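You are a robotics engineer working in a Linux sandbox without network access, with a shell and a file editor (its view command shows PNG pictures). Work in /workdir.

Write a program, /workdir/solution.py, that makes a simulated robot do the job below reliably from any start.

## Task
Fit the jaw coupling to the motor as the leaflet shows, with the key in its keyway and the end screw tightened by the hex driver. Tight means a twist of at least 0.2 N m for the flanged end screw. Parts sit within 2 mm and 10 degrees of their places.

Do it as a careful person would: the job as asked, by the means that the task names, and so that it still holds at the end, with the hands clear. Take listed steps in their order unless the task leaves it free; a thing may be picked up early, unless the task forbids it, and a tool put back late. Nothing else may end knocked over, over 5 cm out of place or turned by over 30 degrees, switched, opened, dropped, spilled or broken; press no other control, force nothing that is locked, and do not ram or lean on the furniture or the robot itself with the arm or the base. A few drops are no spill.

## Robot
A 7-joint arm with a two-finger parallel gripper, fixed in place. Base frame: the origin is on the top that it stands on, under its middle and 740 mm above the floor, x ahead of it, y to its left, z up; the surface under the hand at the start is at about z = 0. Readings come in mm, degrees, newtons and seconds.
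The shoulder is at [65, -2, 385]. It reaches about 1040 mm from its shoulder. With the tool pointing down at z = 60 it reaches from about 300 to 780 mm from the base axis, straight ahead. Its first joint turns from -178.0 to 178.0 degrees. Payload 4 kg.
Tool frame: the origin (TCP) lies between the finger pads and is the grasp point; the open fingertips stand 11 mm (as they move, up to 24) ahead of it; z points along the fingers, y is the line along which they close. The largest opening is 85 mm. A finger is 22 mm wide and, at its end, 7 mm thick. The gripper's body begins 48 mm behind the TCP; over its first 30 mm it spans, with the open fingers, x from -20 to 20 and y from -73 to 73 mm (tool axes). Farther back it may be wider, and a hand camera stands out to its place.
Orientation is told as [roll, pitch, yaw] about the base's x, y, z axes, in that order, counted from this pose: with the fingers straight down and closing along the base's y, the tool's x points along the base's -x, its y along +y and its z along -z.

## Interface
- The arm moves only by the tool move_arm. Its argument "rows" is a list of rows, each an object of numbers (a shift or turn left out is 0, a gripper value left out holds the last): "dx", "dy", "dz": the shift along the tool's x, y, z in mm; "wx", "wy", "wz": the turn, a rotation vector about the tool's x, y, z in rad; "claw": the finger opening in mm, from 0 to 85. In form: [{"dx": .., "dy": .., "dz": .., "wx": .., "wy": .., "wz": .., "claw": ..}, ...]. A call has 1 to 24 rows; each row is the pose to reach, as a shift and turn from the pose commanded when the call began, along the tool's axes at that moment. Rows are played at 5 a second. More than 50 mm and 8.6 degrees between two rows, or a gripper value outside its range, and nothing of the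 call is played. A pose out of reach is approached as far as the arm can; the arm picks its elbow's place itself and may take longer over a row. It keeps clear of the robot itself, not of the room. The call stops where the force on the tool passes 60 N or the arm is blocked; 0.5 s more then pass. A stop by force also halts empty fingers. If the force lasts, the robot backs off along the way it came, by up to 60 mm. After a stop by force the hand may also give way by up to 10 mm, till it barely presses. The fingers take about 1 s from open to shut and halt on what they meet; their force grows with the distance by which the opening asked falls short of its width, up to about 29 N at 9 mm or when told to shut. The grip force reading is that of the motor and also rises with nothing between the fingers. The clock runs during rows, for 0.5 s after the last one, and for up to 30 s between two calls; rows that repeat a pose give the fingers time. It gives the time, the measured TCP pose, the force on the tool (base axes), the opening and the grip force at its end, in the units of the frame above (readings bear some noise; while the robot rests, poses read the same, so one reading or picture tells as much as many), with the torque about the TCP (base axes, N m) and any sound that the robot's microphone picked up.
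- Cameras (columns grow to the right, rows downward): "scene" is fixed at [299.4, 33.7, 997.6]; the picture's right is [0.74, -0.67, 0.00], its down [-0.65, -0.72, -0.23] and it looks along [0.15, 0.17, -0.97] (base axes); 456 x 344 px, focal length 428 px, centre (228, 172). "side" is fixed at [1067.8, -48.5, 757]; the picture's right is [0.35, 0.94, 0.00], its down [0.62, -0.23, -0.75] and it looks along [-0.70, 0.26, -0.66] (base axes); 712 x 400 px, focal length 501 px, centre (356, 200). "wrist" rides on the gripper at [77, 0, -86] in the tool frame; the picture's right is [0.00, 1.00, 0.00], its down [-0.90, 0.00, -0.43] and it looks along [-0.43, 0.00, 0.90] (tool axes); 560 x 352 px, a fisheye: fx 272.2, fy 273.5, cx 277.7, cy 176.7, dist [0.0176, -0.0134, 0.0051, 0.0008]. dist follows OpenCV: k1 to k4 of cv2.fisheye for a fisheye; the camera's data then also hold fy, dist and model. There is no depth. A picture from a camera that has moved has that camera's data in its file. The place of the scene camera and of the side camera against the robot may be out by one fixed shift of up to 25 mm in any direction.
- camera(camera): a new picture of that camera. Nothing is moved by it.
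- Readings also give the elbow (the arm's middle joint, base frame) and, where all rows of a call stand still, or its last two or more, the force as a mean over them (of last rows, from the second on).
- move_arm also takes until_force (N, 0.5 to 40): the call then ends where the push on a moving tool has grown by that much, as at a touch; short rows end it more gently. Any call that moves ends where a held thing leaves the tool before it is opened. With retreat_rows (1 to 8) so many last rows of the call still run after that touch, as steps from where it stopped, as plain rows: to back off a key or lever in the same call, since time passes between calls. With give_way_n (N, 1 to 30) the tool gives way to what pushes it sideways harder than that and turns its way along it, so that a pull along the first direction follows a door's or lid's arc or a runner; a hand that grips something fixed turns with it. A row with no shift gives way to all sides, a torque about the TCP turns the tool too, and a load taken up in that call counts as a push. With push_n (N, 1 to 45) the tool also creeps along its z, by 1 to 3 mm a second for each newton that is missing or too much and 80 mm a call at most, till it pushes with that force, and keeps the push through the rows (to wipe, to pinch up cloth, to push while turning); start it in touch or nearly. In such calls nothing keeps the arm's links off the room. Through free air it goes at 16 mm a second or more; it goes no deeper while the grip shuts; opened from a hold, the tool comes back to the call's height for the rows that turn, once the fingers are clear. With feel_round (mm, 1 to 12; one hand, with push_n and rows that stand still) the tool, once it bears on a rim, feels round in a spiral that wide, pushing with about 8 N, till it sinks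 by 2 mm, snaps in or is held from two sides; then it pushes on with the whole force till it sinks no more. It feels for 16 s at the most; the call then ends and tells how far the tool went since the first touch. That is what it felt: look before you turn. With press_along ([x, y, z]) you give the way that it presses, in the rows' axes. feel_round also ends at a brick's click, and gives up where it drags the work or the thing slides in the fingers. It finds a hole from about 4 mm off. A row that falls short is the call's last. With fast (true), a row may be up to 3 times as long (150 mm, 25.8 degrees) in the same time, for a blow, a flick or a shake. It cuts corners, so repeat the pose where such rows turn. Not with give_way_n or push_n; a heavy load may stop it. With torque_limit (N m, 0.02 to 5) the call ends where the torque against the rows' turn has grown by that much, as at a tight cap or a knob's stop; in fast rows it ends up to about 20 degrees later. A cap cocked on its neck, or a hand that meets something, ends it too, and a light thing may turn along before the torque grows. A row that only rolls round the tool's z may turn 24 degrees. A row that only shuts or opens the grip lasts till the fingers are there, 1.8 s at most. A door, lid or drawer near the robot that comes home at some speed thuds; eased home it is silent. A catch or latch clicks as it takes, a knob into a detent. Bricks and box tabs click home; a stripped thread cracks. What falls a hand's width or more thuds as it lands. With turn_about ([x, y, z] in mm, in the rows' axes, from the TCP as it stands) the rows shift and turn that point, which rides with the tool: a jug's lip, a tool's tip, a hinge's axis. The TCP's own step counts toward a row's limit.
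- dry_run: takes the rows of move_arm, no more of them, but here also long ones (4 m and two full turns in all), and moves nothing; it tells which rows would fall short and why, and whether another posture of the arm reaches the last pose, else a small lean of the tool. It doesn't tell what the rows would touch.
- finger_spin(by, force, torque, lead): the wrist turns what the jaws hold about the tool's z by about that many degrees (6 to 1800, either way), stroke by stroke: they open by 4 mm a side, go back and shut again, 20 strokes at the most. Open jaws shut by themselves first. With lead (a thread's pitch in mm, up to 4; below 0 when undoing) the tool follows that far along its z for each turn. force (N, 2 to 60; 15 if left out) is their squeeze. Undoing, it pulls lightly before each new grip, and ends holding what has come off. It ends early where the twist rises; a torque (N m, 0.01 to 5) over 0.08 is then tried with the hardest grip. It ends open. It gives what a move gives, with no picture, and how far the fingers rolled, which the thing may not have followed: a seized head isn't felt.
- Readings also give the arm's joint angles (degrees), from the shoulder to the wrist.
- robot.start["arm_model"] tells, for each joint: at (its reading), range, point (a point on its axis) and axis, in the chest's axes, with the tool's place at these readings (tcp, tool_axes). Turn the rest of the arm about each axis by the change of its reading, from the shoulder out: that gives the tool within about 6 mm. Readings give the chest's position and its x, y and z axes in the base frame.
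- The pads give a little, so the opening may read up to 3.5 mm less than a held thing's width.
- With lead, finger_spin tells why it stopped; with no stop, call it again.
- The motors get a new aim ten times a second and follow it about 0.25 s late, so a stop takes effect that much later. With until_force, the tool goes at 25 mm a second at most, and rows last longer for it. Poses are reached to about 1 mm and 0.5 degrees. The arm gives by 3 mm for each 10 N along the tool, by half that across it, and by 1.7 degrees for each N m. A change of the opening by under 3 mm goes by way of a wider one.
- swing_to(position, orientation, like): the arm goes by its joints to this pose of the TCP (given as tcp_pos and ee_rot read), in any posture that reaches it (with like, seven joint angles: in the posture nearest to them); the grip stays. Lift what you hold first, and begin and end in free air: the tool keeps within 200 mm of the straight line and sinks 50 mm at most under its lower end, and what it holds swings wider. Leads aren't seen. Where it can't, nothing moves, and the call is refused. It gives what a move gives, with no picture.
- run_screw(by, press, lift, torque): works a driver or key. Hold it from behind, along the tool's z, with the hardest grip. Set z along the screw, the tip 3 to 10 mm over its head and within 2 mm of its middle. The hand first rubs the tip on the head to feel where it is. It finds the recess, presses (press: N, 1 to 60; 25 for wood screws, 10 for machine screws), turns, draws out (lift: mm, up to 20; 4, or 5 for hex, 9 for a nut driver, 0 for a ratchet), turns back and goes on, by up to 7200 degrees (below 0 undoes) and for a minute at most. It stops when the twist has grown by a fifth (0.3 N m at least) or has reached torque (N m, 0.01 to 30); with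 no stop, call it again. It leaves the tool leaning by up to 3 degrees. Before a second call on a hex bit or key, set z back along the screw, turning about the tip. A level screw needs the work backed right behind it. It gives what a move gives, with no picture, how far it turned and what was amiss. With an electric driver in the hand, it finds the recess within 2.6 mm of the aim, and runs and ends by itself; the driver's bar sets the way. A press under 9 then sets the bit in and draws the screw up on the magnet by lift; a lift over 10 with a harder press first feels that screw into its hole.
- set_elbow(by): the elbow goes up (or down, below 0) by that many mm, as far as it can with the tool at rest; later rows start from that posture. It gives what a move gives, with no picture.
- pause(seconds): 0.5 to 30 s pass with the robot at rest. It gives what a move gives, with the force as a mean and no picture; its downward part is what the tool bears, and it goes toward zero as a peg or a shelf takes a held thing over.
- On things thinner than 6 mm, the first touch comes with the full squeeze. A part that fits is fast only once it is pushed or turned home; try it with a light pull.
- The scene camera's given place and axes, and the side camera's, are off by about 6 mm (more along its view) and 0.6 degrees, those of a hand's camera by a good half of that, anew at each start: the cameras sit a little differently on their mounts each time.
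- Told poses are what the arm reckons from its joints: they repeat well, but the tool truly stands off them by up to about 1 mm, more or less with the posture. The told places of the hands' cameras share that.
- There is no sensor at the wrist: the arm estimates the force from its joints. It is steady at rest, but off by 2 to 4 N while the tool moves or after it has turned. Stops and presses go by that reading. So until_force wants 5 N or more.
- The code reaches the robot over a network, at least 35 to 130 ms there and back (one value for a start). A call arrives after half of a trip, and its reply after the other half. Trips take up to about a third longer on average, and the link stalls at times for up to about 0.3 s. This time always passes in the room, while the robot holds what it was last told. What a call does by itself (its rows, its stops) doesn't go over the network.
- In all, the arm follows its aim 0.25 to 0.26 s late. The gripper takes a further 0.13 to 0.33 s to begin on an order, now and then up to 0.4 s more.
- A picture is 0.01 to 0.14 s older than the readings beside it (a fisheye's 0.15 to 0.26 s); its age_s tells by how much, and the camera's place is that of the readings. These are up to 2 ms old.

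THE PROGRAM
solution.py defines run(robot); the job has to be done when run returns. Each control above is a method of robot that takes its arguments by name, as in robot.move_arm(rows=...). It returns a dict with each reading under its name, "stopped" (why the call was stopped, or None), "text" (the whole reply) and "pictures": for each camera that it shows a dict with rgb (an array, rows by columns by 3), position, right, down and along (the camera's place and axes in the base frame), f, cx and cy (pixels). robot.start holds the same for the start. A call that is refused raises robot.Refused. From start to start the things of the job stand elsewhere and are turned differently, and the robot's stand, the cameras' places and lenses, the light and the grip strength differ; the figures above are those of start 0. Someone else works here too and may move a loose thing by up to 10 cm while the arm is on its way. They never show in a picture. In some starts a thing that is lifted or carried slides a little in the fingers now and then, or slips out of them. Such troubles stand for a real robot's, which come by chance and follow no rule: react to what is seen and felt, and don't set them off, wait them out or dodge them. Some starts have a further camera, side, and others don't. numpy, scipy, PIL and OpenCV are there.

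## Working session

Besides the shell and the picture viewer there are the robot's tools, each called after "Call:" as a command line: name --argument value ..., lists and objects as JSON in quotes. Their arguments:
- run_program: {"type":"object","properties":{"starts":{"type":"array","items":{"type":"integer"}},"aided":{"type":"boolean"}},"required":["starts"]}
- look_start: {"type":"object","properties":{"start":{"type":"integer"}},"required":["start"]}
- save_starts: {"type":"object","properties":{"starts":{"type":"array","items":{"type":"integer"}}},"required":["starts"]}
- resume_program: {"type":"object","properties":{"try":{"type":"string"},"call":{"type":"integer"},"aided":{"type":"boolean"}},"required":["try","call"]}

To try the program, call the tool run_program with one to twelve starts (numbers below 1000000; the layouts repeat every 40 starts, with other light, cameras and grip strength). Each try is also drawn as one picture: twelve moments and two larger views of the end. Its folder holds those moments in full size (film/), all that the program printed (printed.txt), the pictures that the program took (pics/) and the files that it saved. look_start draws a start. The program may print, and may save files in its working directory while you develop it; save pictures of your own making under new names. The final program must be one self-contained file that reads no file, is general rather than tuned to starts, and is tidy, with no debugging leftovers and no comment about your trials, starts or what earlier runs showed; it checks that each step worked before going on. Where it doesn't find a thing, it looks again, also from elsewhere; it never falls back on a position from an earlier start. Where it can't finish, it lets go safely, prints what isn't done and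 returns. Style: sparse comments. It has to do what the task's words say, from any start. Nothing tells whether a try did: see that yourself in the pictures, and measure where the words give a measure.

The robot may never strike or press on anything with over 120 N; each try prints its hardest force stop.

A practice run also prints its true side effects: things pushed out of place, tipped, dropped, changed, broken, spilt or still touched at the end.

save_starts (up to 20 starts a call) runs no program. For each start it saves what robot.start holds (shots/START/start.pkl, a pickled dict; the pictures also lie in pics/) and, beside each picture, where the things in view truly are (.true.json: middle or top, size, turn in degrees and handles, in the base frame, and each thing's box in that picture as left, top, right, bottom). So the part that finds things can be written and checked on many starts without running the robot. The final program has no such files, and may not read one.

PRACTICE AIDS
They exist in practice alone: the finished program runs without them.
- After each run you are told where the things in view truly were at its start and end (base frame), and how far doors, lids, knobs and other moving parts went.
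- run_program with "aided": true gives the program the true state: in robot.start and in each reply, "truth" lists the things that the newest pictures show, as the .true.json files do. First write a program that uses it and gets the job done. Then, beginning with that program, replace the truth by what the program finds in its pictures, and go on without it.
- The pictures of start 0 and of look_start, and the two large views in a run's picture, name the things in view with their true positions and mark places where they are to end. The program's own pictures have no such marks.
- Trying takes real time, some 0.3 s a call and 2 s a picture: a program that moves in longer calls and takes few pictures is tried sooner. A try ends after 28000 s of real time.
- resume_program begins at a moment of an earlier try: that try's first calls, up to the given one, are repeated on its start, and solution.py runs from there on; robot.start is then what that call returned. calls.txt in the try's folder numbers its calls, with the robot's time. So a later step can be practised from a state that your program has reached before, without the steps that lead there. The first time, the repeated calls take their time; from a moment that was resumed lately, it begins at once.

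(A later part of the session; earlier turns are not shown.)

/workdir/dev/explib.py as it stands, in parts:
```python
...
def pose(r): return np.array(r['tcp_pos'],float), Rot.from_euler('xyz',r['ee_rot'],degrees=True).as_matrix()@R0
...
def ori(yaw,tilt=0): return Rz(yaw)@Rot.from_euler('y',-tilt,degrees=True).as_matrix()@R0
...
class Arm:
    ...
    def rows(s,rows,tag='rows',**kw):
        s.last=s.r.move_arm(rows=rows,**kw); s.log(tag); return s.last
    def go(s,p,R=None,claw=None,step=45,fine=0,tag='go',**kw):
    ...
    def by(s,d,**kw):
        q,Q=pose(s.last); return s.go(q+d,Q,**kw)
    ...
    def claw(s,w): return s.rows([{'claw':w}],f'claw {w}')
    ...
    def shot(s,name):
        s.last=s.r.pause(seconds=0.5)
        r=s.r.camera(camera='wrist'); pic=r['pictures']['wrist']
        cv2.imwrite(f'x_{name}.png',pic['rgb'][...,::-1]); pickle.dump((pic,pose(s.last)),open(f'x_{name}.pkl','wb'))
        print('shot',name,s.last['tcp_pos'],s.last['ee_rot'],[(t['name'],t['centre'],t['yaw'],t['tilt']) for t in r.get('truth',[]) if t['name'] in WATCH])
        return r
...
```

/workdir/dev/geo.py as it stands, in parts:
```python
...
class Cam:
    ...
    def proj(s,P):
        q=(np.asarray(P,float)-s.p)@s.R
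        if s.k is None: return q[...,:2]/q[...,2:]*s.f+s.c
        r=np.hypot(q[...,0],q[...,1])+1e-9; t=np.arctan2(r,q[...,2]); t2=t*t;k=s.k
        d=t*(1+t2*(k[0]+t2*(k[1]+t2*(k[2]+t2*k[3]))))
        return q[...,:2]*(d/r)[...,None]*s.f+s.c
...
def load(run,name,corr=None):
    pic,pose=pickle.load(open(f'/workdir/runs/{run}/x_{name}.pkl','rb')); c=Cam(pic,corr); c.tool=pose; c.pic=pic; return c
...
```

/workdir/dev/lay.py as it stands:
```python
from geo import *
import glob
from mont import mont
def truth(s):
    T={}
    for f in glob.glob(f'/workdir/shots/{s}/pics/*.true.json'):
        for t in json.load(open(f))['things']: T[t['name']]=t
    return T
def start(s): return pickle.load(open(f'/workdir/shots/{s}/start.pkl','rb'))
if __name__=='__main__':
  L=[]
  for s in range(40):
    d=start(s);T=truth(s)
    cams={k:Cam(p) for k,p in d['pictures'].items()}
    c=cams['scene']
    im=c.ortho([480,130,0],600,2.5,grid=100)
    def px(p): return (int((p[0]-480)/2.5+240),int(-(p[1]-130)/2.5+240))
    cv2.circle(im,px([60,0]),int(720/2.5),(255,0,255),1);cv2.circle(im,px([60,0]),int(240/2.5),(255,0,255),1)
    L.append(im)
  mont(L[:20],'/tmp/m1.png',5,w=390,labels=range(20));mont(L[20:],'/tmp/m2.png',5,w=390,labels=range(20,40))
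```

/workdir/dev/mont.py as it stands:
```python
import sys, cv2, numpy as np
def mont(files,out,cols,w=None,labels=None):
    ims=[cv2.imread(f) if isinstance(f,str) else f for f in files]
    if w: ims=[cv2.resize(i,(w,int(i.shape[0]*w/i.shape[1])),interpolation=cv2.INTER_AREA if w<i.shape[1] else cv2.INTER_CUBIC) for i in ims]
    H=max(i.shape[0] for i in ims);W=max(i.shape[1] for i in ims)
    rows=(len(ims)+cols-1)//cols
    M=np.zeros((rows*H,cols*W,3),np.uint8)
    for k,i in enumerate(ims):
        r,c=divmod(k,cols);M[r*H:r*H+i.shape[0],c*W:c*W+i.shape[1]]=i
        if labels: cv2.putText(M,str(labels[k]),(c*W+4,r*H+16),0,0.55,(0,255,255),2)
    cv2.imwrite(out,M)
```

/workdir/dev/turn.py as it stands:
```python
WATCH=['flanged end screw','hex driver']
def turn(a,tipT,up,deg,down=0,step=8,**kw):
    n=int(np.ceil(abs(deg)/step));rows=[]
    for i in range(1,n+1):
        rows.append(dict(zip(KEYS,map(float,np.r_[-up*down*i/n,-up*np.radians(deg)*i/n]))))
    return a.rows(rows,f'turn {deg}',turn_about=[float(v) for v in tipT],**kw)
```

```bash
cd /workdir; grep -E "^(>>|\{)" runs/014_start0/printed.txt | cut -c1-250; tail -1 runs/014_start0/calls.txt
```

```text
>> rot [-0.3, -24.1, -179.4] [552.9 209.9 270.4] F [-2.2, -1.1, 5.2] t7 -0.18 w 23.1 screw -93.0 141.0 drv 166.0 1 [551.0, 210.0, 218.0]
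>> rot [-0.3, -23.7, -164.9] [551.5 210.3 268.4] F [-1.2, -0.7, 2.6] t7 0.13 w 23.1 screw -93.0 141.0 drv -180.0 0 [551.0, 210.0, 216.0]
>> rot [0.0, -24.0, -150.3] [551.8 211.3 268.5] F [-2.4, -0.7, 5.4] t7 0.28 w 23.1 screw -86.0 141.0 drv -165.0 1 [551.0, 210.0, 216.0]
>> rot [-0.1, -24.1, -135.1] [551.4 211.7 268.5] F [-1.8, -1.5, 4.8] t7 0.18 w 23.1 screw -69.0 141.0 drv -150.0 1 [551.0, 210.0, 216.0]
>> rot [-0.1, -23.9, -119.7] [550.7 211.9 268.4] F [-3.0, -1.8, 7.7] t7 0.15 w 23.1 screw -54.0 141.0 drv -135.0 1 [550.0, 210.0, 216.0]
>> rot [0.1, -24.0, -104.9] [550.  212.4 268.5] F [-1.2, -2.1, 5.6] t7 0.24 w 23.1 screw -39.0 141.0 drv -120.0 1 [550.0, 211.0, 216.0]
>> rot [-0.1, -23.9, -89.8] [549.7 212.1 268.6] F [-1.3, -1.8, 6.1] t7 0.19 w 23.1 screw -24.0 141.0 drv -105.0 1 [550.0, 210.0, 216.0]
>> rot [-0.3, 0.0, -90.0] [550.3 209.8 268. ] F [-0.9, -1.0, 2.1] t7 0.06 w 23.1 screw -24.0 141.0 drv -106.0 0 [550.0, 210.0, 216.0]
>> rot [-0.3, 0.0, -90.0] [549.6 209.5 277.6] F [-0.2, -0.4, 1.8] t7 0.05 w 23.1 screw -24.0 141.0 drv -106.0 0 [549.0, 210.0, 226.0]
326 481.6 s camera
```

```bash
cd /workdir; cat > dev/e10.py <<'EOF'

def run(robot):
    a=Arm(robot)
    M=np.array([549.8,210.3,0])
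    def st():
        r=robot.pause(seconds=0.5); a.last=r
        c=robot.camera(camera='wrist'); q,Q=pose(r)
        T={t['name']:t for t in c['truth']}
        print('>> rot',r['ee_rot'],q,'F',r['ft_force'],'t7 %.2f'%(Q[:,2]@r['ft_torque']),'w',r['width'],'screw',T['flanged end screw']['yaw'],T['flanged end screw']['centre'][2],'drv',T['hex driver']['yaw'],T['hex driver']['tilt'],T['hex driver']['centre'])
        return T
    st()
    a.go(M+[0,0,275],ori(-106,0),fine=1)
    a.go(M+[0,0,262],ori(-106,0),step=1,until_force=6); st()
    a.go(M+[0,0,275],ori(-90,0),fine=1)
    a.go(M+[0,0,262],ori(-90,0),step=1,until_force=6); st()
    for i in range(26):
        a.rows([{'wz':float(np.radians(3))},{'wz':float(np.radians(6))}],push_n=6); st()
EOF
cat dev/explib.py dev/turn.py dev/e10.py > solution.py
```

```text
(no output)
```

Call:
resume_program --try "014_start0" --call 326 --aided true

```text
start 0: the program ran to its end; ended at 557 s after 90 calls; force stops 0; side effects: wc driver is still touched; picture: runs/015_start0/film.png
truly, at the start (base frame, mm): motor hub middle [679.0, 181.0, 20.0], turned -7.0 degrees; shaft key middle [606.0, 124.0, 12.0], turned -127.0 degrees; coupling spider middle [467.0, 309.0, 8.0], turned -19.0 degrees; pump hub middle [265.0, 246.0, 20.0], turned -143.0 degrees; flanged end screw middle [749.0, 365.0, 11.0], turned -80.0 degrees; leaflet middle [440.0, 540.0, 133.0], turned -5.0 degrees
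truly, at the end (base frame, mm): motor hub middle [550.0, 210.0, 139.0], turned -1.0 degrees; coupling spider middle [467.0, 309.0, 8.0], turned -19.0 degrees; pump hub middle [265.0, 246.0, 20.0], turned -143.0 degrees; flanged end screw middle [550.0, 210.0, 141.0], turned -102.0 degrees; hex driver middle [550.0, 210.0, 216.0], turned 157.0 degrees; parts block middle [811.0, 231.0, 17.0], turned -15.0 degrees; leaflet middle [440.0, 540.0, 133.0], turned -5.0 degrees
5 w 23.1 screw -97.0 141.0 drv 162.0 0 [550.0, 210.0, 216.0]
rows t 534.1 [550.3, 209.8, 267.4] [0.0, 0.6, 168.5] F [-2.3, -1.6, 4.6] T [-0.16, -0.25, 0.59] w 23.7 28.5 
>> rot [0.0, 0.6, 168.5] [550.3 209.8 267.4] F [-1.2, -1.9, 5.2] t7 -0.55 w 23.7 screw -101.0 141.0 drv 158.0 0 [550.0, 210.0, 216.0]
rows t 536.5 [550.6, 209.7, 267.2] [-0.2, 0.6, 162.2] F [-0.3, -1.0, 3.2] T [-0.18, -0.14, 0.47] w 24.1 29.0 
>> rot [-0.2, 0.5, 162.2] [550.6 209.6 267.2] F [-0.7, -1.0, 3.8] t7 -0.47 w 24.1 screw -102.0 141.0 drv 157.0 0 [550.0, 210.0, 216.0]
rows t 538.8 [550.6, 210.1, 267.1] [-0.2, 0.4, 156.2] F [-2.0, -0.6, 5.9] T [-0.06, -0.32, 0.42] w 24.1 29.0 
>> rot [-0.2, 0.5, 156.2] [550.5 210.2 267.1] F [-1.6, -0.3, 4.5] t7 -0.38 w 24.1 screw -102.0 141.0 drv 158.0 0 [550.0, 210.0, 216.0]
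rows t 541.2 [550.7, 210.1, 266.9] [-0.2, 0.4, 150.4] F [-1.6, -0.8, 4.6] T [-0.08, -0.2, 0.28] w 23.7 29.1 
>> rot [-0.2, 0.4, 150.4] [550.8 210.1 266.9] F [-1.6, -0.7, 5.0] t7 -0.28 w 23.7 screw -102.0 141.0 drv 158.0 0 [551.0, 210.0, 216.0]
rows t 543.5 [550.8, 210.0, 266.7] [-0.1, 0.4, 144.1] F [-2.9, -0.5, 7.0] T [-0.27, -0.23, 0.24] w 23.1 28.7 
>> rot [-0.1, 0.4, 144.1] [550.8 210.  266.7] F [-3.1, -0.4, 7.3] t7 -0.26 w 23.1 screw -102.0 141.0 drv 158.0 0 [550.0, 210.0, 216.0]
rows t 545.8 [550.7, 209.5, 266.5] [0.0, 0.4, 138.5] F [-1.4, -2.3, 6.0] T [0.01, -0.15, 0.47] w 23.7 28.7 
>> rot [0.0, 0.4, 138.5] [550.7 209.5 266.5] F [-0.9, -1.6, 7.1] t7 -0.42 w 23.7 screw -102.0 141.0 drv 157.0 0 [550.0, 210.0, 216.0]
rows t 548.2 [549.9, 209.7, 266.5] [-0.2, 0.3, 132.3] F [-1.3, -1.0, 2.6] T [-0.08, -0.14, 0.54] w 23.7 29.1 
>> rot [-0.2, 0.4, 132.2] [549.9 209.8 266.5] F [-0.9, -1.4, 3.9] t7 -0.49 w 24.1 screw -102.0 141.0 drv 157.0 0 [550.0, 210.0, 216.0]
rows t 550.7 [549.7, 210.2, 266.4] [-0.1, 0.1, 126.3] F [-1.3, -1.1, 6.9] T [0.0, -0.1, 0.42] w 24.1 28.9 
>> rot [-0.1, 0.1, 126.3] [549.7 210.2 266.4] F [-1.5, -1.2, 6.8] t7 -0.41 w 24.1 screw -102.0 141.0 drv 157.0 0 [550.0, 210.0, 216.0]
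rows t 553.0 [549.4, 210.9, 266.1] [-0.1, 0.1, 120.0] F [-2.1, -0.6, 4.1] T [0.04, -0.17, 0.37] w 23.7 28.8 
>> rot [-0.1, 0.0, 120.0] [549.5 210.9 266.1] F [-1.7, -0.8, 4.4] t7 -0.33 w 23.7 screw -102.0 141.0 drv 157.0 0 [550.0, 210.0, 216.0]
rows t 555.4 [549.5, 210.4, 265.9] [-0.2, 0.0, 114.1] F [-0.8, -1.2, 5.8] T [-0.03, 0.03, 0.42] w 23.1 28.8 
>> rot [-0.2, 0.1, 114.0] [549.5 210.4 265.9] F [-0.5, -1.4, 5.6] t7 -0.41 w 23.1 screw -102.0 141.0 drv 157.0 0 [550.0, 210.0, 216.0]
```

```bash
cd /workdir; grep -E "^(>>|\{)" runs/015_start0/printed.txt | cut -c1-250; tail -1 runs/015_start0/calls.txt
```

```text
>> rot [-0.3, 0.0, -90.0] [549.5 209.5 277.7] F [-0.5, -0.6, 2.1] t7 0.04 w 23.1 screw -24.0 141.0 drv -106.0 0 [549.0, 210.0, 226.0]
>> rot [-0.1, -0.1, -106.4] [550.  210.2 267.9] F [-0.9, 0.0, 0.2] t7 -0.10 w 23.1 screw -24.0 141.0 drv -123.0 0 [550.0, 210.0, 216.0]
>> rot [-0.1, 0.0, -90.3] [550.  209.8 268. ] F [1.1, -0.3, 1.4] t7 -0.20 w 23.1 screw -24.0 141.0 drv -106.0 0 [550.0, 210.0, 216.0]
>> rot [0.1, 0.1, -96.3] [549.5 209.9 267.9] F [0.0, -1.4, 5.1] t7 -0.22 w 23.1 screw -24.0 141.0 drv -112.0 0 [550.0, 210.0, 216.0]
>> rot [0.0, 0.0, -102.3] [549.8 210.  267.9] F [-0.6, -0.7, 5.6] t7 -0.34 w 23.1 screw -25.0 141.0 drv -118.0 0 [550.0, 210.0, 216.0]
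>> rot [0.0, -0.1, -108.3] [550.2 210.1 267.8] F [-2.0, -0.7, 6.2] t7 -0.20 w 23.1 screw -28.0 141.0 drv -124.0 0 [550.0, 210.0, 216.0]
>> rot [-0.1, 0.0, -114.1] [550.6 210.1 267.7] F [-0.6, -2.5, 5.0] t7 -0.28 w 23.1 screw -32.0 141.0 drv -130.0 0 [550.0, 210.0, 216.0]
>> rot [0.1, 0.0, -119.9] [550.4 210.5 267.7] F [0.2, -0.6, 4.5] t7 -0.26 w 23.1 screw -37.0 141.0 drv -136.0 1 [550.0, 210.0, 216.0]
>> rot [0.0, 0.1, -126.1] [550.8 210.6 267.7] F [-1.6, -1.1, 5.7] t7 -0.05 w 23.1 screw -43.0 141.0 drv -142.0 1 [551.0, 210.0, 216.0]
>> rot [0.2, 0.1, -132.2] [550.2 210.9 267.7] F [-2.4, 0.6, 3.9] t7 -0.18 w 23.1 screw -49.0 141.0 drv -148.0 1 [550.0, 211.0, 216.0]
>> rot [0.1, 0.1, -138.3] [550.6 210.7 267.7] F [-2.7, -1.0, 4.3] t7 -0.20 w 23.1 screw -55.0 141.0 drv -154.0 1 [551.0, 210.0, 216.0]
>> rot [-0.1, 0.2, -144.1] [550.7 210.2 267.6] F [-1.7, -0.1, 6.3] t7 -0.06 w 23.1 screw -61.0 141.0 drv -160.0 1 [551.0, 210.0, 216.0]
>> rot [-0.1, 0.3, -150.0] [550.7 209.9 267.6] F [-0.9, -0.1, 3.6] t7 -0.13 w 23.1 screw -67.0 141.0 drv -166.0 1 [551.0, 210.0, 216.0]
>> rot [0.0, 0.4, -156.3] [550.5 210.  267.6] F [-2.2, 0.4, 6.7] t7 -0.12 w 23.1 screw -73.0 141.0 drv -172.0 1 [551.0, 210.0, 216.0]
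>> rot [0.0, 0.4, -162.3] [550.7 210.  267.6] F [-2.5, -0.9, 5.8] t7 -0.00 w 23.1 screw -79.0 141.0 drv -178.0 1 [551.0, 210.0, 216.0]
>> rot [0.2, 0.5, -168.1] [550.4 210.2 267.5] F [-1.0, -0.5, 5.1] t7 -0.23 w 23.1 screw -84.0 141.0 drv 176.0 1 [551.0, 210.0, 216.0]
>> rot [0.1, 0.5, -173.8] [550.4 210.  267.5] F [-1.8, -1.6, 5.0] t7 -0.34 w 23.1 screw -89.0 141.0 drv 170.0 1 [551.0, 210.0, 216.0]
>> rot [0.0, 0.6, -179.9] [550.2 210.1 267.5] F [-1.3, -1.2, 5.0] t7 -0.50 w 23.1 screw -94.0 141.0 drv 166.0 0 [550.0, 210.0, 216.0]
>> rot [-0.1, 0.5, 174.4] [550.4 209.8 267.5] F [-1.8, -1.1, 6.4] t7 -0.65 w 23.1 screw -97.0 141.0 drv 162.0 0 [550.0, 210.0, 216.0]
>> rot [0.0, 0.6, 168.5] [550.3 209.8 267.4] F [-1.2, -1.9, 5.2] t7 -0.55 w 23.7 screw -101.0 141.0 drv 158.0 0 [550.0, 210.0, 216.0]
>> rot [-0.2, 0.5, 162.2] [550.6 209.6 267.2] F [-0.7, -1.0, 3.8] t7 -0.47 w 24.1 screw -102.0 141.0 drv 157.0 0 [550.0, 210.0, 216.0]
>> rot [-0.2, 0.5, 156.2] [550.5 210.2 267.1] F [-1.6, -0.3, 4.5] t7 -0.38 w 24.1 screw -102.0 141.0 drv 158.0 0 [550.0, 210.0, 216.0]
>> rot [-0.2, 0.4, 150.4] [550.8 210.1 266.9] F [-1.6, -0.7, 5.0] t7 -0.28 w 23.7 screw -102.0 141.0 drv 158.0 0 [551.0, 210.0, 216.0]
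>> rot [-0.1, 0.4, 144.1] [550.8 210.  266.7] F [-3.1, -0.4, 7.3] t7 -0.26 w 23.1 screw -102.0 141.0 drv 158.0 0 [550.0, 210.0, 216.0]
>> rot [0.0, 0.4, 138.5] [550.7 209.5 266.5] F [-0.9, -1.6, 7.1] t7 -0.42 w 23.7 screw -102.0 141.0 drv 157.0 0 [550.0, 210.0, 216.0]
>> rot [-0.2, 0.4, 132.2] [549.9 209.8 266.5] F [-0.9, -1.4, 3.9] t7 -0.49 w 24.1 screw -102.0 141.0 drv 157.0 0 [550.0, 210.0, 216.0]
>> rot [-0.1, 0.1, 126.3] [549.7 210.2 266.4] F [-1.5, -1.2, 6.8] t7 -0.41 w 24.1 screw -102.0 141.0 drv 157.0 0 [550.0, 210.0, 216.0]
>> rot [-0.1, 0.0, 120.0] [549.5 210.9 266.1] F [-1.7, -0.8, 4.4] t7 -0.33 w 23.7 screw -102.0 141.0 drv 157.0 0 [550.0, 210.0, 216.0]
>> rot [-0.2, 0.1, 114.0] [549.5 210.4 265.9] F [-0.5, -1.4, 5.6] t7 -0.41 w 23.1 screw -102.0 141.0 drv 157.0 0 [550.0, 210.0, 216.0]
416 556.7 s camera
```

```bash
cd /workdir/dev; python -c "
from mont import mont
mont([f'../shots/{s}/pics/000_scene.png' for s in range(0,20)],'/tmp/m1.png',5,w=380,labels=range(20))
"; ls ../shots/0/pics; python - <<'EOF'
from lay import *
import collections
Z=collections.defaultdict(list)
for s in range(40):
    for k,t in truth(s).items(): Z[k].append((t['centre'][2],t['tilt']))
for k,v in Z.items(): print(k,len(v),collections.Counter(v))
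EOF
```

```text
000_scene.json
000_scene.png
000_scene.true.json
000_side.json
000_side.png
000_side.true.json
000_wrist.json
000_wrist.png
000_wrist.true.json
motor hub 40 Counter({(20.0, 0): 40})
shaft key 30 Counter({(12.0, 0): 28, (3.0, 90): 2})
coupling spider 40 Counter({(8.0, 0): 40})
pump hub 40 Counter({(20.0, 0): 40})
flanged end screw 40 Counter({(11.0, 0): 40})
leaflet 17 Counter({(133.0, 0): 17})
hex driver 28 Counter({(71.0, 0): 28})
parts block 18 Counter({(17.0, 0): 18})
lid 9 Counter({(153.0, 0): 9})
penetrating oil can 6 Counter({(81.0, 0): 6})
```

View /tmp/m1.png

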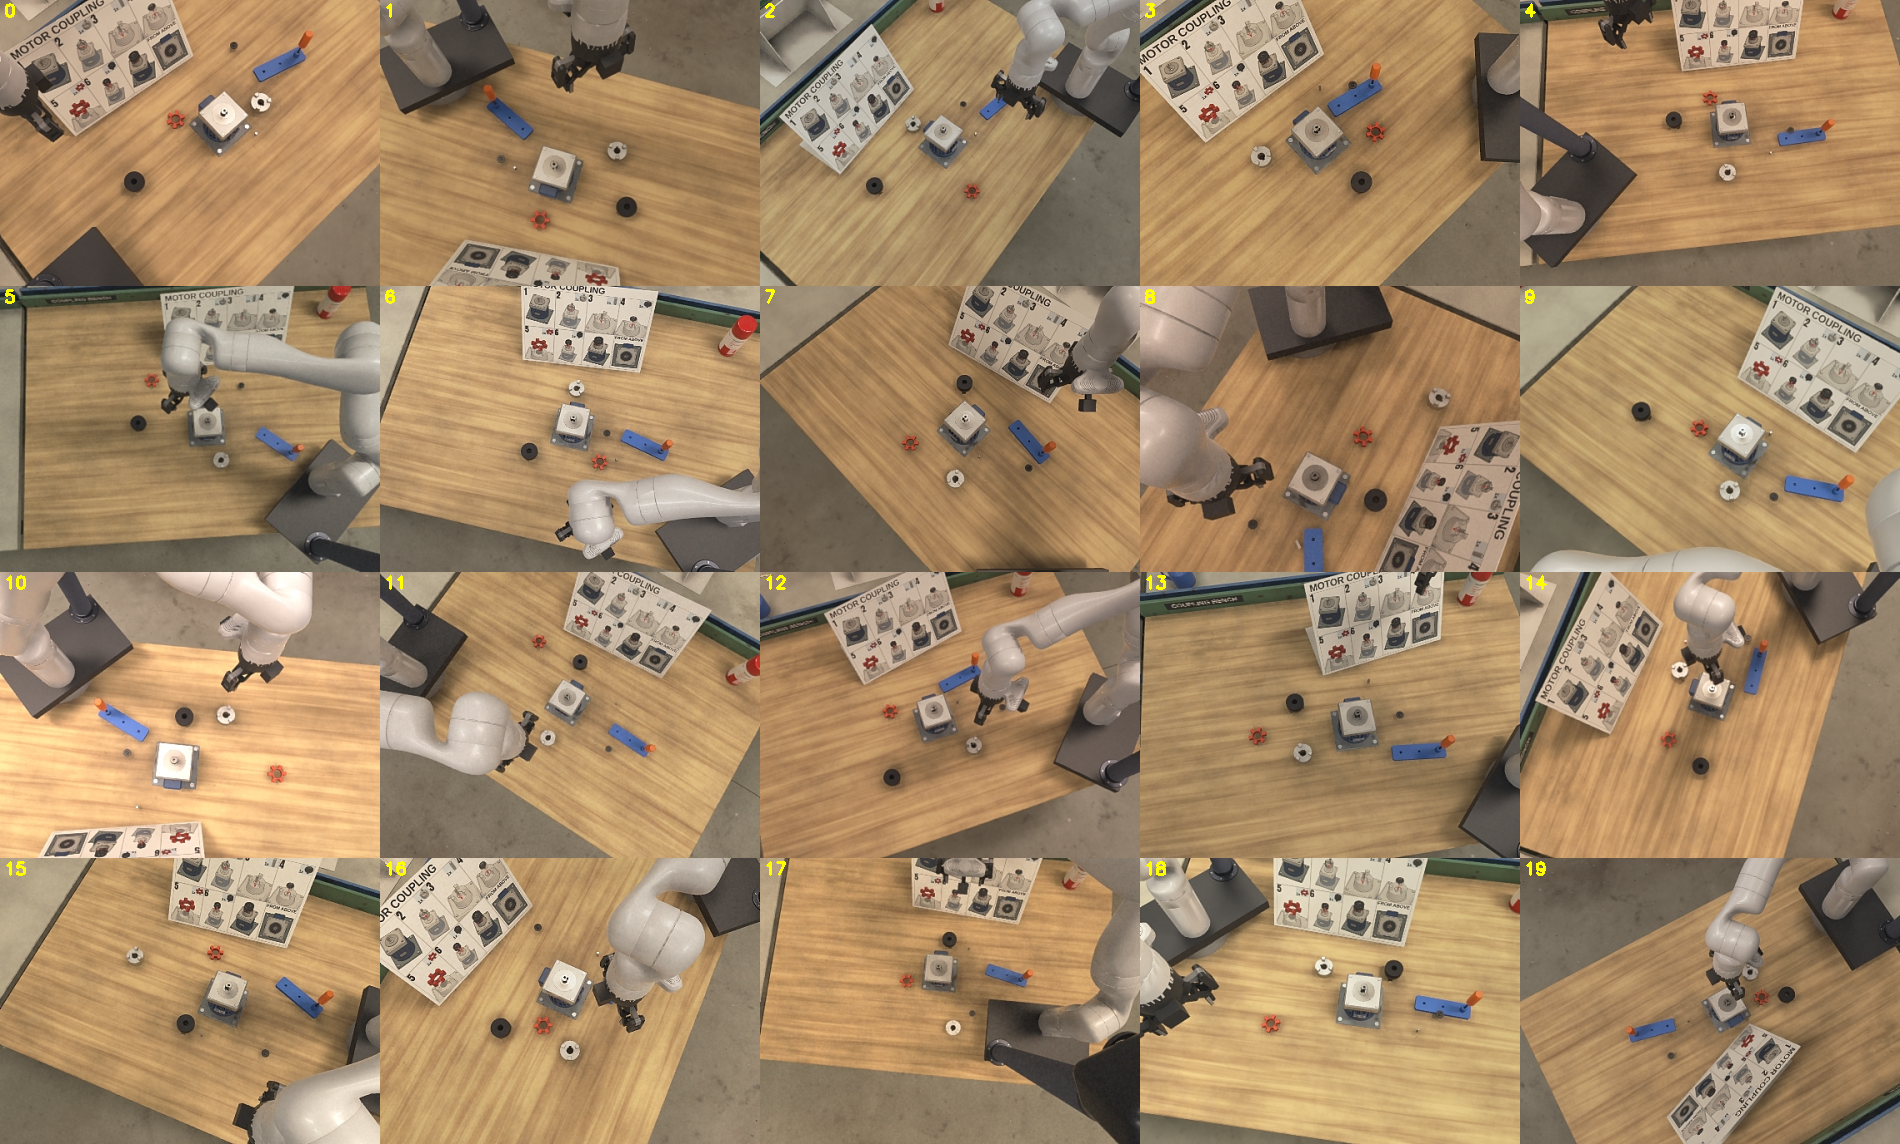

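```bash
cd /workdir; cat > dev/e11.py <<'EOF'

WATCH[:]=['coupling spider','pump hub','motor hub']
def run(robot):
    a=Arm(robot)
    M=np.array([549.8,210.3,0])
    a.by([0,0,40]); a.go([450,-50,310],ori(0)); a.go([450,-50,60],ori(0,80)); a.claw(85); a.by([0,0,200])
    a.go([467,309,220],ori(-19+60)); a.go([467,309,220],ori(-19+120)); a.claw(70)
    a.go([467,309,120],ori(-19+120),fine=1); a.shot('p0')
    a.go([467,309,220],ori(-19+120)); a.go([467,309,220],ori(-19+60));
    a.go([467,309,120],ori(-19+60),fine=1); a.shot('p1')
EOF
cat dev/explib.py dev/turn.py dev/e11.py > solution.py; ls runs/005_start0/x_pump* runs/005_start0/x_spi*; cd dev;  python -c "
from geo import *
from mont import mont
import glob
corr=np.load('corr0.npy');L=[]
for f in sorted(glob.glob('../runs/005_start0/x_pump*.pkl')):
    c=load('005_start0',f.split('x_')[1][:-4],corr); print(c.p,c.tool[0]); uv=c.proj([265,246,20]).astype(int); L.append(cv2.resize(np.ascontiguousarray(c.img[max(0,uv[1]-60):uv[1]+60,uv[0]-60:uv[0]+60,::-1]),None,fx=4,fy=4,interpolation=cv2.INTER_CUBIC))
mont(L,'/tmp/m1.png',4)"
```

```text
runs/005_start0/x_pump0a.pkl
runs/005_start0/x_pump0a.png
runs/005_start0/x_pump0b.pkl
runs/005_start0/x_pump0b.png
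runs/005_start0/x_pump1a.pkl
runs/005_start0/x_pump1a.png
runs/005_start0/x_pump1b.pkl
runs/005_start0/x_pump1b.png
runs/005_start0/x_spi0a.pkl
runs/005_start0/x_spi0a.png
runs/005_start0/x_spi0b.pkl
runs/005_start0/x_spi0b.png
runs/005_start0/x_spi1a.pkl
runs/005_start0/x_spi1a.png
runs/005_start0/x_spi1b.pkl
runs/005_start0/x_spi1b.png
[281.84 252.68 155.51] [212.8 215.5  65.2]
[341.94 287.98 155.61] [272.9 250.4  65.1]
[256.92 262.5  155.83] [294.6 193.7  64.8]
[221.72 322.8  155.93] [259.2 254.1  64.8]
```

View /tmp/m1.png

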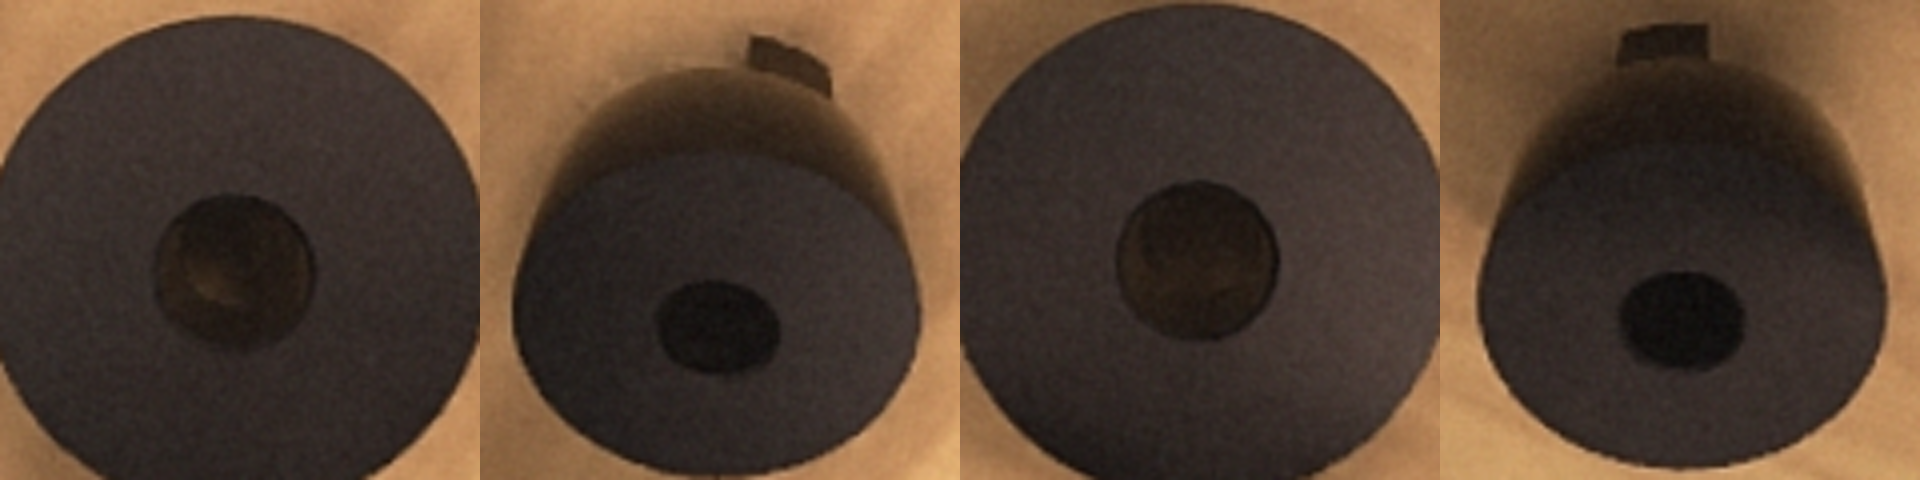

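```bash
cd /workdir; cat > dev/e11.py <<'EOF'

WATCH[:]=['coupling spider','pump hub','motor hub']
def run(robot):
    a=Arm(robot)
    M=np.array([549.8,210.3,0])
    a.by([0,0,40]); a.go([450,-50,310],ori(180)); a.go([450,-50,310],ori(-90));a.go([450,-50,145],ori(-49)); a.claw(85); a.by([0,0,200])
    a.go([467,309,220],ori(-49)); a.claw(66)
    a.go([467,309,120],ori(-49),fine=1); a.shot('p0')
    a.go([467,309,28],ori(-49),fine=1); a.shot('p1'); a.claw(0); a.shot('p2')
    a.by([0,0,200]); a.shot('p3')
    a.go(M+[0,0,228],ori(-31)); a.go(M+[0,0,192],ori(-31),fine=2); a.shot('p4')
    a.go(M+[0,0,180],ori(-31),step=1,until_force=6); a.shot('p5')
    a.claw(62); a.shot('p6'); a.by([0,0,40]); a.shot('p7')
    a.claw(75)
    a.go([265,246,240],ori(-31)); a.go([265,246,42],ori(-31),fine=1); a.shot('q0'); a.claw(0); a.by([0,0,200]); a.shot('q1')
    a.go(M+[0,0,240],ori(-9)); a.go(M+[0,0,207],ori(-9),fine=2); a.shot('q2')
    a.go(M+[0,0,180],ori(-9),step=1.5,until_force=8); a.shot('q3')
    a.rows([{}]*8,push_n=20); a.shot('q4')
    a.claw(75); a.by([0,0,50]); a.shot('q5')
EOF
cat dev/explib.py dev/turn.py dev/e11.py > solution.py
```

```text
(no output)
```

Call:
resume_program --try "015_start0" --call 416 --aided true

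```text
start 0: the program ran to its end; ended at 637 s after 63 calls; force stops 0; side effects: none; picture: runs/016_start0/film.png
truly, at the start (base frame, mm): motor hub middle [679.0, 181.0, 20.0], turned -7.0 degrees; shaft key middle [606.0, 124.0, 12.0], turned -127.0 degrees; coupling spider middle [467.0, 309.0, 8.0], turned -19.0 degrees; pump hub middle [265.0, 246.0, 20.0], turned -143.0 degrees; flanged end screw middle [749.0, 365.0, 11.0], turned -80.0 degrees; leaflet middle [440.0, 540.0, 133.0], turned -5.0 degrees
truly, at the end (base frame, mm): motor hub middle [550.0, 210.0, 139.0], turned -1.0 degrees; coupling spider middle [550.0, 209.0, 152.0], turned -1.0 degrees; pump hub middle [210.0, 239.0, 20.0], turned -80.0 degrees; flanged end screw middle [550.0, 210.0, 141.0], turned -102.0 degrees; parts block middle [811.0, 231.0, 17.0], turned -15.0 degrees; leaflet middle [440.0, 540.0, 133.0], turned -5.0 degrees; hex driver middle [456.0, -52.0, 12.0], turned 131.0 degrees
0.19, -0.3]']
go [265. 246. 240.] t 605.9 [264.4, 246.8, 240.9] [0.2, 0.1, -31.1] F [-0.9, -0.1, 0.9] T [0.15, -0.14, 0.02] w 75.1 0.1 
go [265. 246.  42.] t 608.5 [265.2, 245.7, 41.5] [0.0, -0.3, -31.1] F [-0.8, 0.0, -0.3] T [-0.11, 0.12, 0.09] w 75.1 0.1 
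shot q0 [265.1, 245.9, 41.6] [0.0, -0.3, -31.1] [('motor hub', [550.0, 210.0, 139.0], -1.0, 0), ('coupling spider', [550.0, 210.0, 152.0], -1.0, 0), ('pump hub', [210.0, 239.0, 20.0], -80.0, 0)]
claw 0 t 611.8 [265.1, 245.8, 41.5] [0.0, -0.3, -31.1] F [-0.1, -0.8, 0.2] T [-0.01, 0.17, 0.07] w 0.0 21.0 
     ['mean force: [-0.03, -0.92, 0.51]']
go [265.1 245.8 241.5] t 613.4 [265.4, 245.8, 242.2] [0.2, -0.4, -31.1] F [0.0, 0.0, -0.7] T [-0.16, 0.12, -0.19] w 0.0 20.5 
shot q1 [265.3, 246.0, 241.8] [0.0, -0.3, -31.1] [('motor hub', [550.0, 210.0, 139.0], -1.0, 0), ('coupling spider', [550.0, 210.0, 152.0], -1.0, 0), ('pump hub', [210.0, 239.0, 20.0], -80.0, 0)]
go [549.8 210.3 240. ] t 617.6 [550.0, 212.6, 239.6] [-0.3, 0.0, -8.9] F [-0.5, -1.0, 0.6] T [0.19, 0.06, -0.15] w 0.0 20.0 
go [549.8 210.3 207. ] t 621.0 [549.6, 210.4, 207.7] [-0.2, 0.0, -9.4] F [0.2, -2.2, 0.1] T [0.41, 0.11, -0.15] w 0.0 20.6 
shot q2 [549.5, 210.4, 207.5] [-0.2, 0.0, -9.4] [('motor hub', [550.0, 210.0, 139.0], -1.0, 0), ('coupling spider', [550.0, 210.0, 152.0], -1.0, 0), ('pump hub', [210.0, 239.0, 20.0], -80.0, 0)]
go [549.8 210.3 180. ] t 626.8 [550.1, 210.0, 179.6] [-0.2, -0.1, -8.9] F [0.0, 0.1, 0.5] T [-0.11, 0.05, 0.07] w 0.0 20.6 
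shot q3 [550.2, 210.1, 179.7] [-0.2, -0.1, -8.9] [('motor hub', [550.0, 210.0, 139.0], -1.0, 0), ('coupling spider', [550.0, 210.0, 152.0], -1.0, 0), ('pump hub', [210.0, 239.0, 20.0], -80.0, 0)]
rows t 630.4 [550.8, 210.0, 176.3] [0.0, 0.1, -8.9] F [-6.1, -3.6, 20.1] T [-0.19, 0.26, 0.04] w 0.0 18.8 
     ['mean force: [-5.25, -3.49, 16.35]']
shot q4 [550.8, 210.0, 176.3] [0.0, 0.1, -8.9] [('motor hub', [550.0, 210.0, 139.0], -1.0, 0), ('coupling spider', [550.0, 210.0, 152.0], -1.0, 0), ('pump hub', [210.0, 239.0, 20.0], -80.0, 0)]
claw 75 t 634.3 [550.5, 210.5, 176.3] [0.0, 0.2, -8.9] F [-0.2, -1.0, 0.4] T [0.06, 0.0, -0.02] w 75.1 0.1 
     ['mean force: [0.33, -0.19, 0.28]']
go [550.5 210.5 226.3] t 635.4 [549.6, 209.5, 215.0] [0.1, 0.0, -8.8] F [1.2, 0.4, 0.9] T [-0.06, 0.18, -0.07] w 75.1 0.2 
shot q5 [549.7, 209.6, 214.6] [0.1, 0.1, -8.8] [('motor hub', [550.0, 210.0, 139.0], -1.0, 0), ('coupling spider', [550.0, 209.0, 152.0], -1.0, 0), ('pump hub', [210.0, 239.0, 20.0], -80.0, 0)]
```

```bash
cd /workdir; grep -E "^(shot|claw 0|go .* 180. |rows)" runs/016_start0/printed.txt | cut -c1-250;  python -c "
import sys; sys.path.insert(0,'dev')
from mont import mont
import cv2
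N=['p0','p1','p3','p4','p5','p7','q0','q1','q2','q3','q4','q5']
mont([cv2.imread(f'runs/016_start0/x_{n}.png')[40:330,130:430] for n in N],'/tmp/m1.png',4,w=450,labels=N)"
```

```text
shot p0 [466.7, 308.6, 120.5] [-0.1, -0.3, -48.9] [('motor hub', [550.0, 210.0, 139.0], -1.0, 0), ('coupling spider', [467.0, 309.0, 8.0], -19.0, 0), ('pump hub', [265.0, 246.0, 20.0], -143.0, 0)]
shot p1 [466.9, 308.7, 27.8] [0.2, 0.3, -49.4] [('motor hub', [550.0, 210.0, 139.0], -1.0, 0), ('coupling spider', [467.0, 309.0, 8.0], -19.0, 0), ('pump hub', [265.0, 246.0, 20.0], -143.0, 0)]
claw 0 t 582.8 [466.9, 308.7, 27.9] [0.2, 0.3, -49.4] F [1.7, -1.6, 0.8] T [0.22, 0.21, 0.05] w 53.2 28.1 
shot p2 [466.9, 308.7, 27.9] [0.2, 0.3, -49.4] [('motor hub', [550.0, 210.0, 139.0], -1.0, 0), ('coupling spider', [467.0, 309.0, 8.0], -19.0, 0), ('pump hub', [265.0, 246.0, 20.0], -143.0, 0)]
shot p3 [466.8, 308.9, 228.1] [0.2, 0.3, -49.4] [('motor hub', [550.0, 210.0, 139.0], -1.0, 0), ('coupling spider', [467.0, 309.0, 208.0], -19.0, 0), ('pump hub', [265.0, 246.0, 20.0], -143.0, 0)]
shot p4 [549.6, 210.6, 192.5] [-0.1, -0.1, -31.1] [('motor hub', [550.0, 210.0, 139.0], -1.0, 0), ('coupling spider', [550.0, 211.0, 172.0], -1.0, 1), ('pump hub', [265.0, 246.0, 20.0], -143.0, 0)]
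go [549.8 210.3 180. ] t 596.0 [549.6, 210.0, 179.3] [-0.1, -0.1, -31.1] F [-2.0, -1.5, 0.4] T [0.16, -0.15, -0.04] w 53.2 28.6 
shot p5 [549.8, 210.2, 179.5] [-0.1, -0.1, -31.1] [('motor hub', [550.0, 210.0, 139.0], -1.0, 0), ('coupling spider', [550.0, 210.0, 159.0], -1.0, 1), ('pump hub', [265.0, 246.0, 20.0], -143.0, 0)]
shot p6 [549.8, 210.2, 179.5] [-0.1, -0.1, -31.1] [('motor hub', [550.0, 210.0, 139.0], -1.0, 0), ('coupling spider', [550.0, 210.0, 152.0], -1.0, 0), ('pump hub', [265.0, 246.0, 20.0], -143.0, 0)]
shot p7 [550.1, 209.6, 219.0] [-0.1, -0.1, -31.1] [('motor hub', [550.0, 210.0, 139.0], -1.0, 0), ('coupling spider', [550.0, 210.0, 152.0], -1.0, 0), ('pump hub', [265.0, 246.0, 20.0], -143.0, 0)]
shot q0 [265.1, 245.9, 41.6] [0.0, -0.3, -31.1] [('motor hub', [550.0, 210.0, 139.0], -1.0, 0), ('coupling spider', [550.0, 210.0, 152.0], -1.0, 0), ('pump hub', [210.0, 239.0, 20.0], -80.0, 0)]
claw 0 t 611.8 [265.1, 245.8, 41.5] [0.0, -0.3, -31.1] F [-0.1, -0.8, 0.2] T [-0.01, 0.17, 0.07] w 0.0 21.0 
shot q1 [265.3, 246.0, 241.8] [0.0, -0.3, -31.1] [('motor hub', [550.0, 210.0, 139.0], -1.0, 0), ('coupling spider', [550.0, 210.0, 152.0], -1.0, 0), ('pump hub', [210.0, 239.0, 20.0], -80.0, 0)]
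shot q2 [549.5, 210.4, 207.5] [-0.2, 0.0, -9.4] [('motor hub', [550.0, 210.0, 139.0], -1.0, 0), ('coupling spider', [550.0, 210.0, 152.0], -1.0, 0), ('pump hub', [210.0, 239.0, 20.0], -80.0, 0)]
go [549.8 210.3 180. ] t 626.8 [550.1, 210.0, 179.6] [-0.2, -0.1, -8.9] F [0.0, 0.1, 0.5] T [-0.11, 0.05, 0.07] w 0.0 20.6 
shot q3 [550.2, 210.1, 179.7] [-0.2, -0.1, -8.9] [('motor hub', [550.0, 210.0, 139.0], -1.0, 0), ('coupling spider', [550.0, 210.0, 152.0], -1.0, 0), ('pump hub', [210.0, 239.0, 20.0], -80.0, 0)]
rows t 630.4 [550.8, 210.0, 176.3] [0.0, 0.1, -8.9] F [-6.1, -3.6, 20.1] T [-0.19, 0.26, 0.04] w 0.0 18.8 
shot q4 [550.8, 210.0, 176.3] [0.0, 0.1, -8.9] [('motor hub', [550.0, 210.0, 139.0], -1.0, 0), ('coupling spider', [550.0, 210.0, 152.0], -1.0, 0), ('pump hub', [210.0, 239.0, 20.0], -80.0, 0)]
shot q5 [549.7, 209.6, 214.6] [0.1, 0.1, -8.8] [('motor hub', [550.0, 210.0, 139.0], -1.0, 0), ('coupling spider', [550.0, 209.0, 152.0], -1.0, 0), ('pump hub', [210.0, 239.0, 20.0], -80.0, 0)]
```

```bash
cd /workdir; tail -1 runs/016_start0/calls.txt; cat > dev/e12.py <<'EOF'

WATCH[:]=['coupling spider','pump hub']
def run(robot):
    a=Arm(robot)
    M=np.array([549.8,210.3,0])
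    a.by([0,0,30])
    a.go([210,239,240],ori(-20)); a.go([210,239,100],ori(-20),fine=1); a.shot('q00'); a.go([210,239,42],ori(-20),fine=1); a.shot('q0'); a.claw(0); a.by([0,0,200]); a.shot('q1')
    a.go(M+[0,0,240],ori(-61)); a.go(M+[0,0,207],ori(-61),fine=2); a.shot('q2')
    a.go(M+[0,0,180],ori(-61),step=1.5,until_force=8); a.shot('q3')
    a.rows([{}]*8,push_n=20); a.shot('q4')
    a.claw(75); a.by([0,0,50]); a.shot('q5'); a.go(M+[90,0,200],ori(-61)); a.shot('q6'); a.go(M+[0,0,230],ori(-61,30)); a.shot('q7')
EOF
cat dev/explib.py dev/turn.py dev/e12.py > solution.py
```

```text
479 636.7 s camera
```

Call:
resume_program --try "016_start0" --call 479 --aided true

```text
start 0: the program ran to its end; ended at 677 s after 36 calls; force stops 0; side effects: none; picture: runs/017_start0/film.png
truly, at the start (base frame, mm): motor hub middle [679.0, 181.0, 20.0], turned -7.0 degrees; shaft key middle [606.0, 124.0, 12.0], turned -127.0 degrees; coupling spider middle [467.0, 309.0, 8.0], turned -19.0 degrees; pump hub middle [265.0, 246.0, 20.0], turned -143.0 degrees; flanged end screw middle [749.0, 365.0, 11.0], turned -80.0 degrees; leaflet middle [440.0, 540.0, 133.0], turned -5.0 degrees
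truly, at the end (base frame, mm): motor hub middle [550.0, 210.0, 139.0], turned -1.0 degrees; coupling spider middle [550.0, 210.0, 152.0], turned -1.0 degrees; pump hub middle [550.0, 210.0, 165.0], turned -120.0 degrees; flanged end screw middle [550.0, 210.0, 141.0], turned -102.0 degrees; parts block middle [811.0, 231.0, 17.0], turned -15.0 degrees; leaflet middle [440.0, 540.0, 133.0], turned -5.0 degrees; hex driver middle [456.0, -52.0, 12.0], turned 131.0 degrees
0] [0.1, -0.2, -20.4] F [1.0, -1.1, -0.2] T [0.04, -0.01, 0.04] w 54.9 28.6 
     ['mean force: [0.87, -0.73, 0.69]']
go [209.5 239.4 242. ] t 650.8 [209.3, 238.1, 241.2] [-0.1, -0.1, -20.4] F [0.1, 0.0, -5.1] T [0.01, 0.01, 0.0] w 54.9 28.5 
shot q1 [209.1, 238.5, 241.7] [0.1, -0.1, -20.4] [('coupling spider', [550.0, 209.0, 152.0], -1.0, 0), ('pump hub', [210.0, 238.0, 219.0], -80.0, 0)]
go [549.8 210.3 240. ] t 654.5 [550.6, 210.9, 239.9] [0.0, 0.0, -60.8] F [-1.6, 2.0, -4.4] T [-0.34, -0.5, 0.12] w 54.9 28.5 
go [549.8 210.3 207. ] t 657.0 [549.5, 210.7, 206.1] [0.2, -0.2, -61.2] F [-1.9, 0.4, -3.7] T [-0.21, -0.44, -0.03] w 54.9 28.8 
shot q2 [549.4, 210.5, 206.3] [0.2, -0.2, -61.2] [('coupling spider', [550.0, 209.0, 152.0], -1.0, 0), ('pump hub', [550.0, 210.0, 184.0], -120.0, 0)]
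go [549.8 210.3 180. ] t 662.5 [549.5, 210.1, 187.0] [0.2, -0.2, -61.2] F [1.2, 0.9, -3.0] T [-0.12, 0.16, 0.16] w 54.9 28.6 stopped in row 18: the force on the tool changed by as much as was asked; the commanded pose now lies on the row's line, as far along as the tool got
shot q3 [549.5, 210.1, 187.1] [0.2, -0.2, -61.2] [('coupling spider', [550.0, 210.0, 152.0], -1.0, 0), ('pump hub', [550.0, 209.0, 165.0], -120.0, 0)]
rows t 666.0 [550.0, 210.1, 186.3] [0.2, 0.0, -60.8] F [-4.1, -1.9, 15.0] T [-0.17, 0.24, 0.19] w 54.9 28.8 
     ['mean force: [-3.55, -1.37, 13.13]']
shot q4 [550.0, 210.2, 186.3] [0.2, 0.0, -60.8] [('coupling spider', [550.0, 210.0, 152.0], -1.0, 0), ('pump hub', [551.0, 210.0, 164.0], -120.0, 0)]
claw 75 t 669.4 [549.9, 210.1, 186.4] [0.2, 0.1, -60.8] F [0.0, -0.4, 0.7] T [0.06, -0.05, 0.13] w 75.7 0.0 
     ['mean force: [-0.09, -0.2, 0.47]']
go [549.9 210.1 236.4] t 670.6 [549.9, 209.7, 226.4] [0.2, 0.1, -60.8] F [1.1, 0.8, 0.3] T [-0.09, 0.16, 0.04] w 75.7 0.1 
shot q5 [549.9, 209.8, 226.0] [0.1, 0.1, -60.8] [('coupling spider', [550.0, 210.0, 152.0], -1.0, 0), ('pump hub', [550.0, 210.0, 165.0], -120.0, 0)]
go [639.8 210.3 200. ] t 673.1 [640.1, 210.6, 199.8] [-0.1, 0.2, -61.2] F [2.5, 1.1, 1.1] T [-0.19, 0.43, 0.02] w 75.7 0.0 
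shot q6 [639.8, 210.3, 200.4] [0.1, 0.1, -61.2] [('coupling spider', [550.0, 210.0, 152.0], -1.0, 0), ('pump hub', [550.0, 210.0, 165.0], -120.0, 0)]
go [549.8 210.3 230. ] t 675.8 [550.0, 209.6, 229.6] [0.2, -30.1, -61.3] F [0.7, 0.1, -1.6] T [0.02, 0.18, 0.1] w 75.7 0.1 
shot q7 [549.8, 210.3, 229.5] [0.0, -30.1, -61.1] [('coupling spider', [550.0, 210.0, 152.0], -1.0, 0), ('pump hub', [550.0, 210.0, 165.0], -120.0, 0)]
```

```bash
cd /workdir; python -c "
import sys; sys.path.insert(0,'dev')
from mont import mont
import cv2
N=['016p0','016p3','016p4','016p7','017q00','017q0','017q1','017q2','017q4','017q5','017q6','017q7']
mont([cv2.imread(f'runs/{n[:3]}_start0/x_{n[3:]}.png')[20:320,130:430] for n in N],'/tmp/m1.png',4,w=450,labels=N)"
```

```text
(no output)
```

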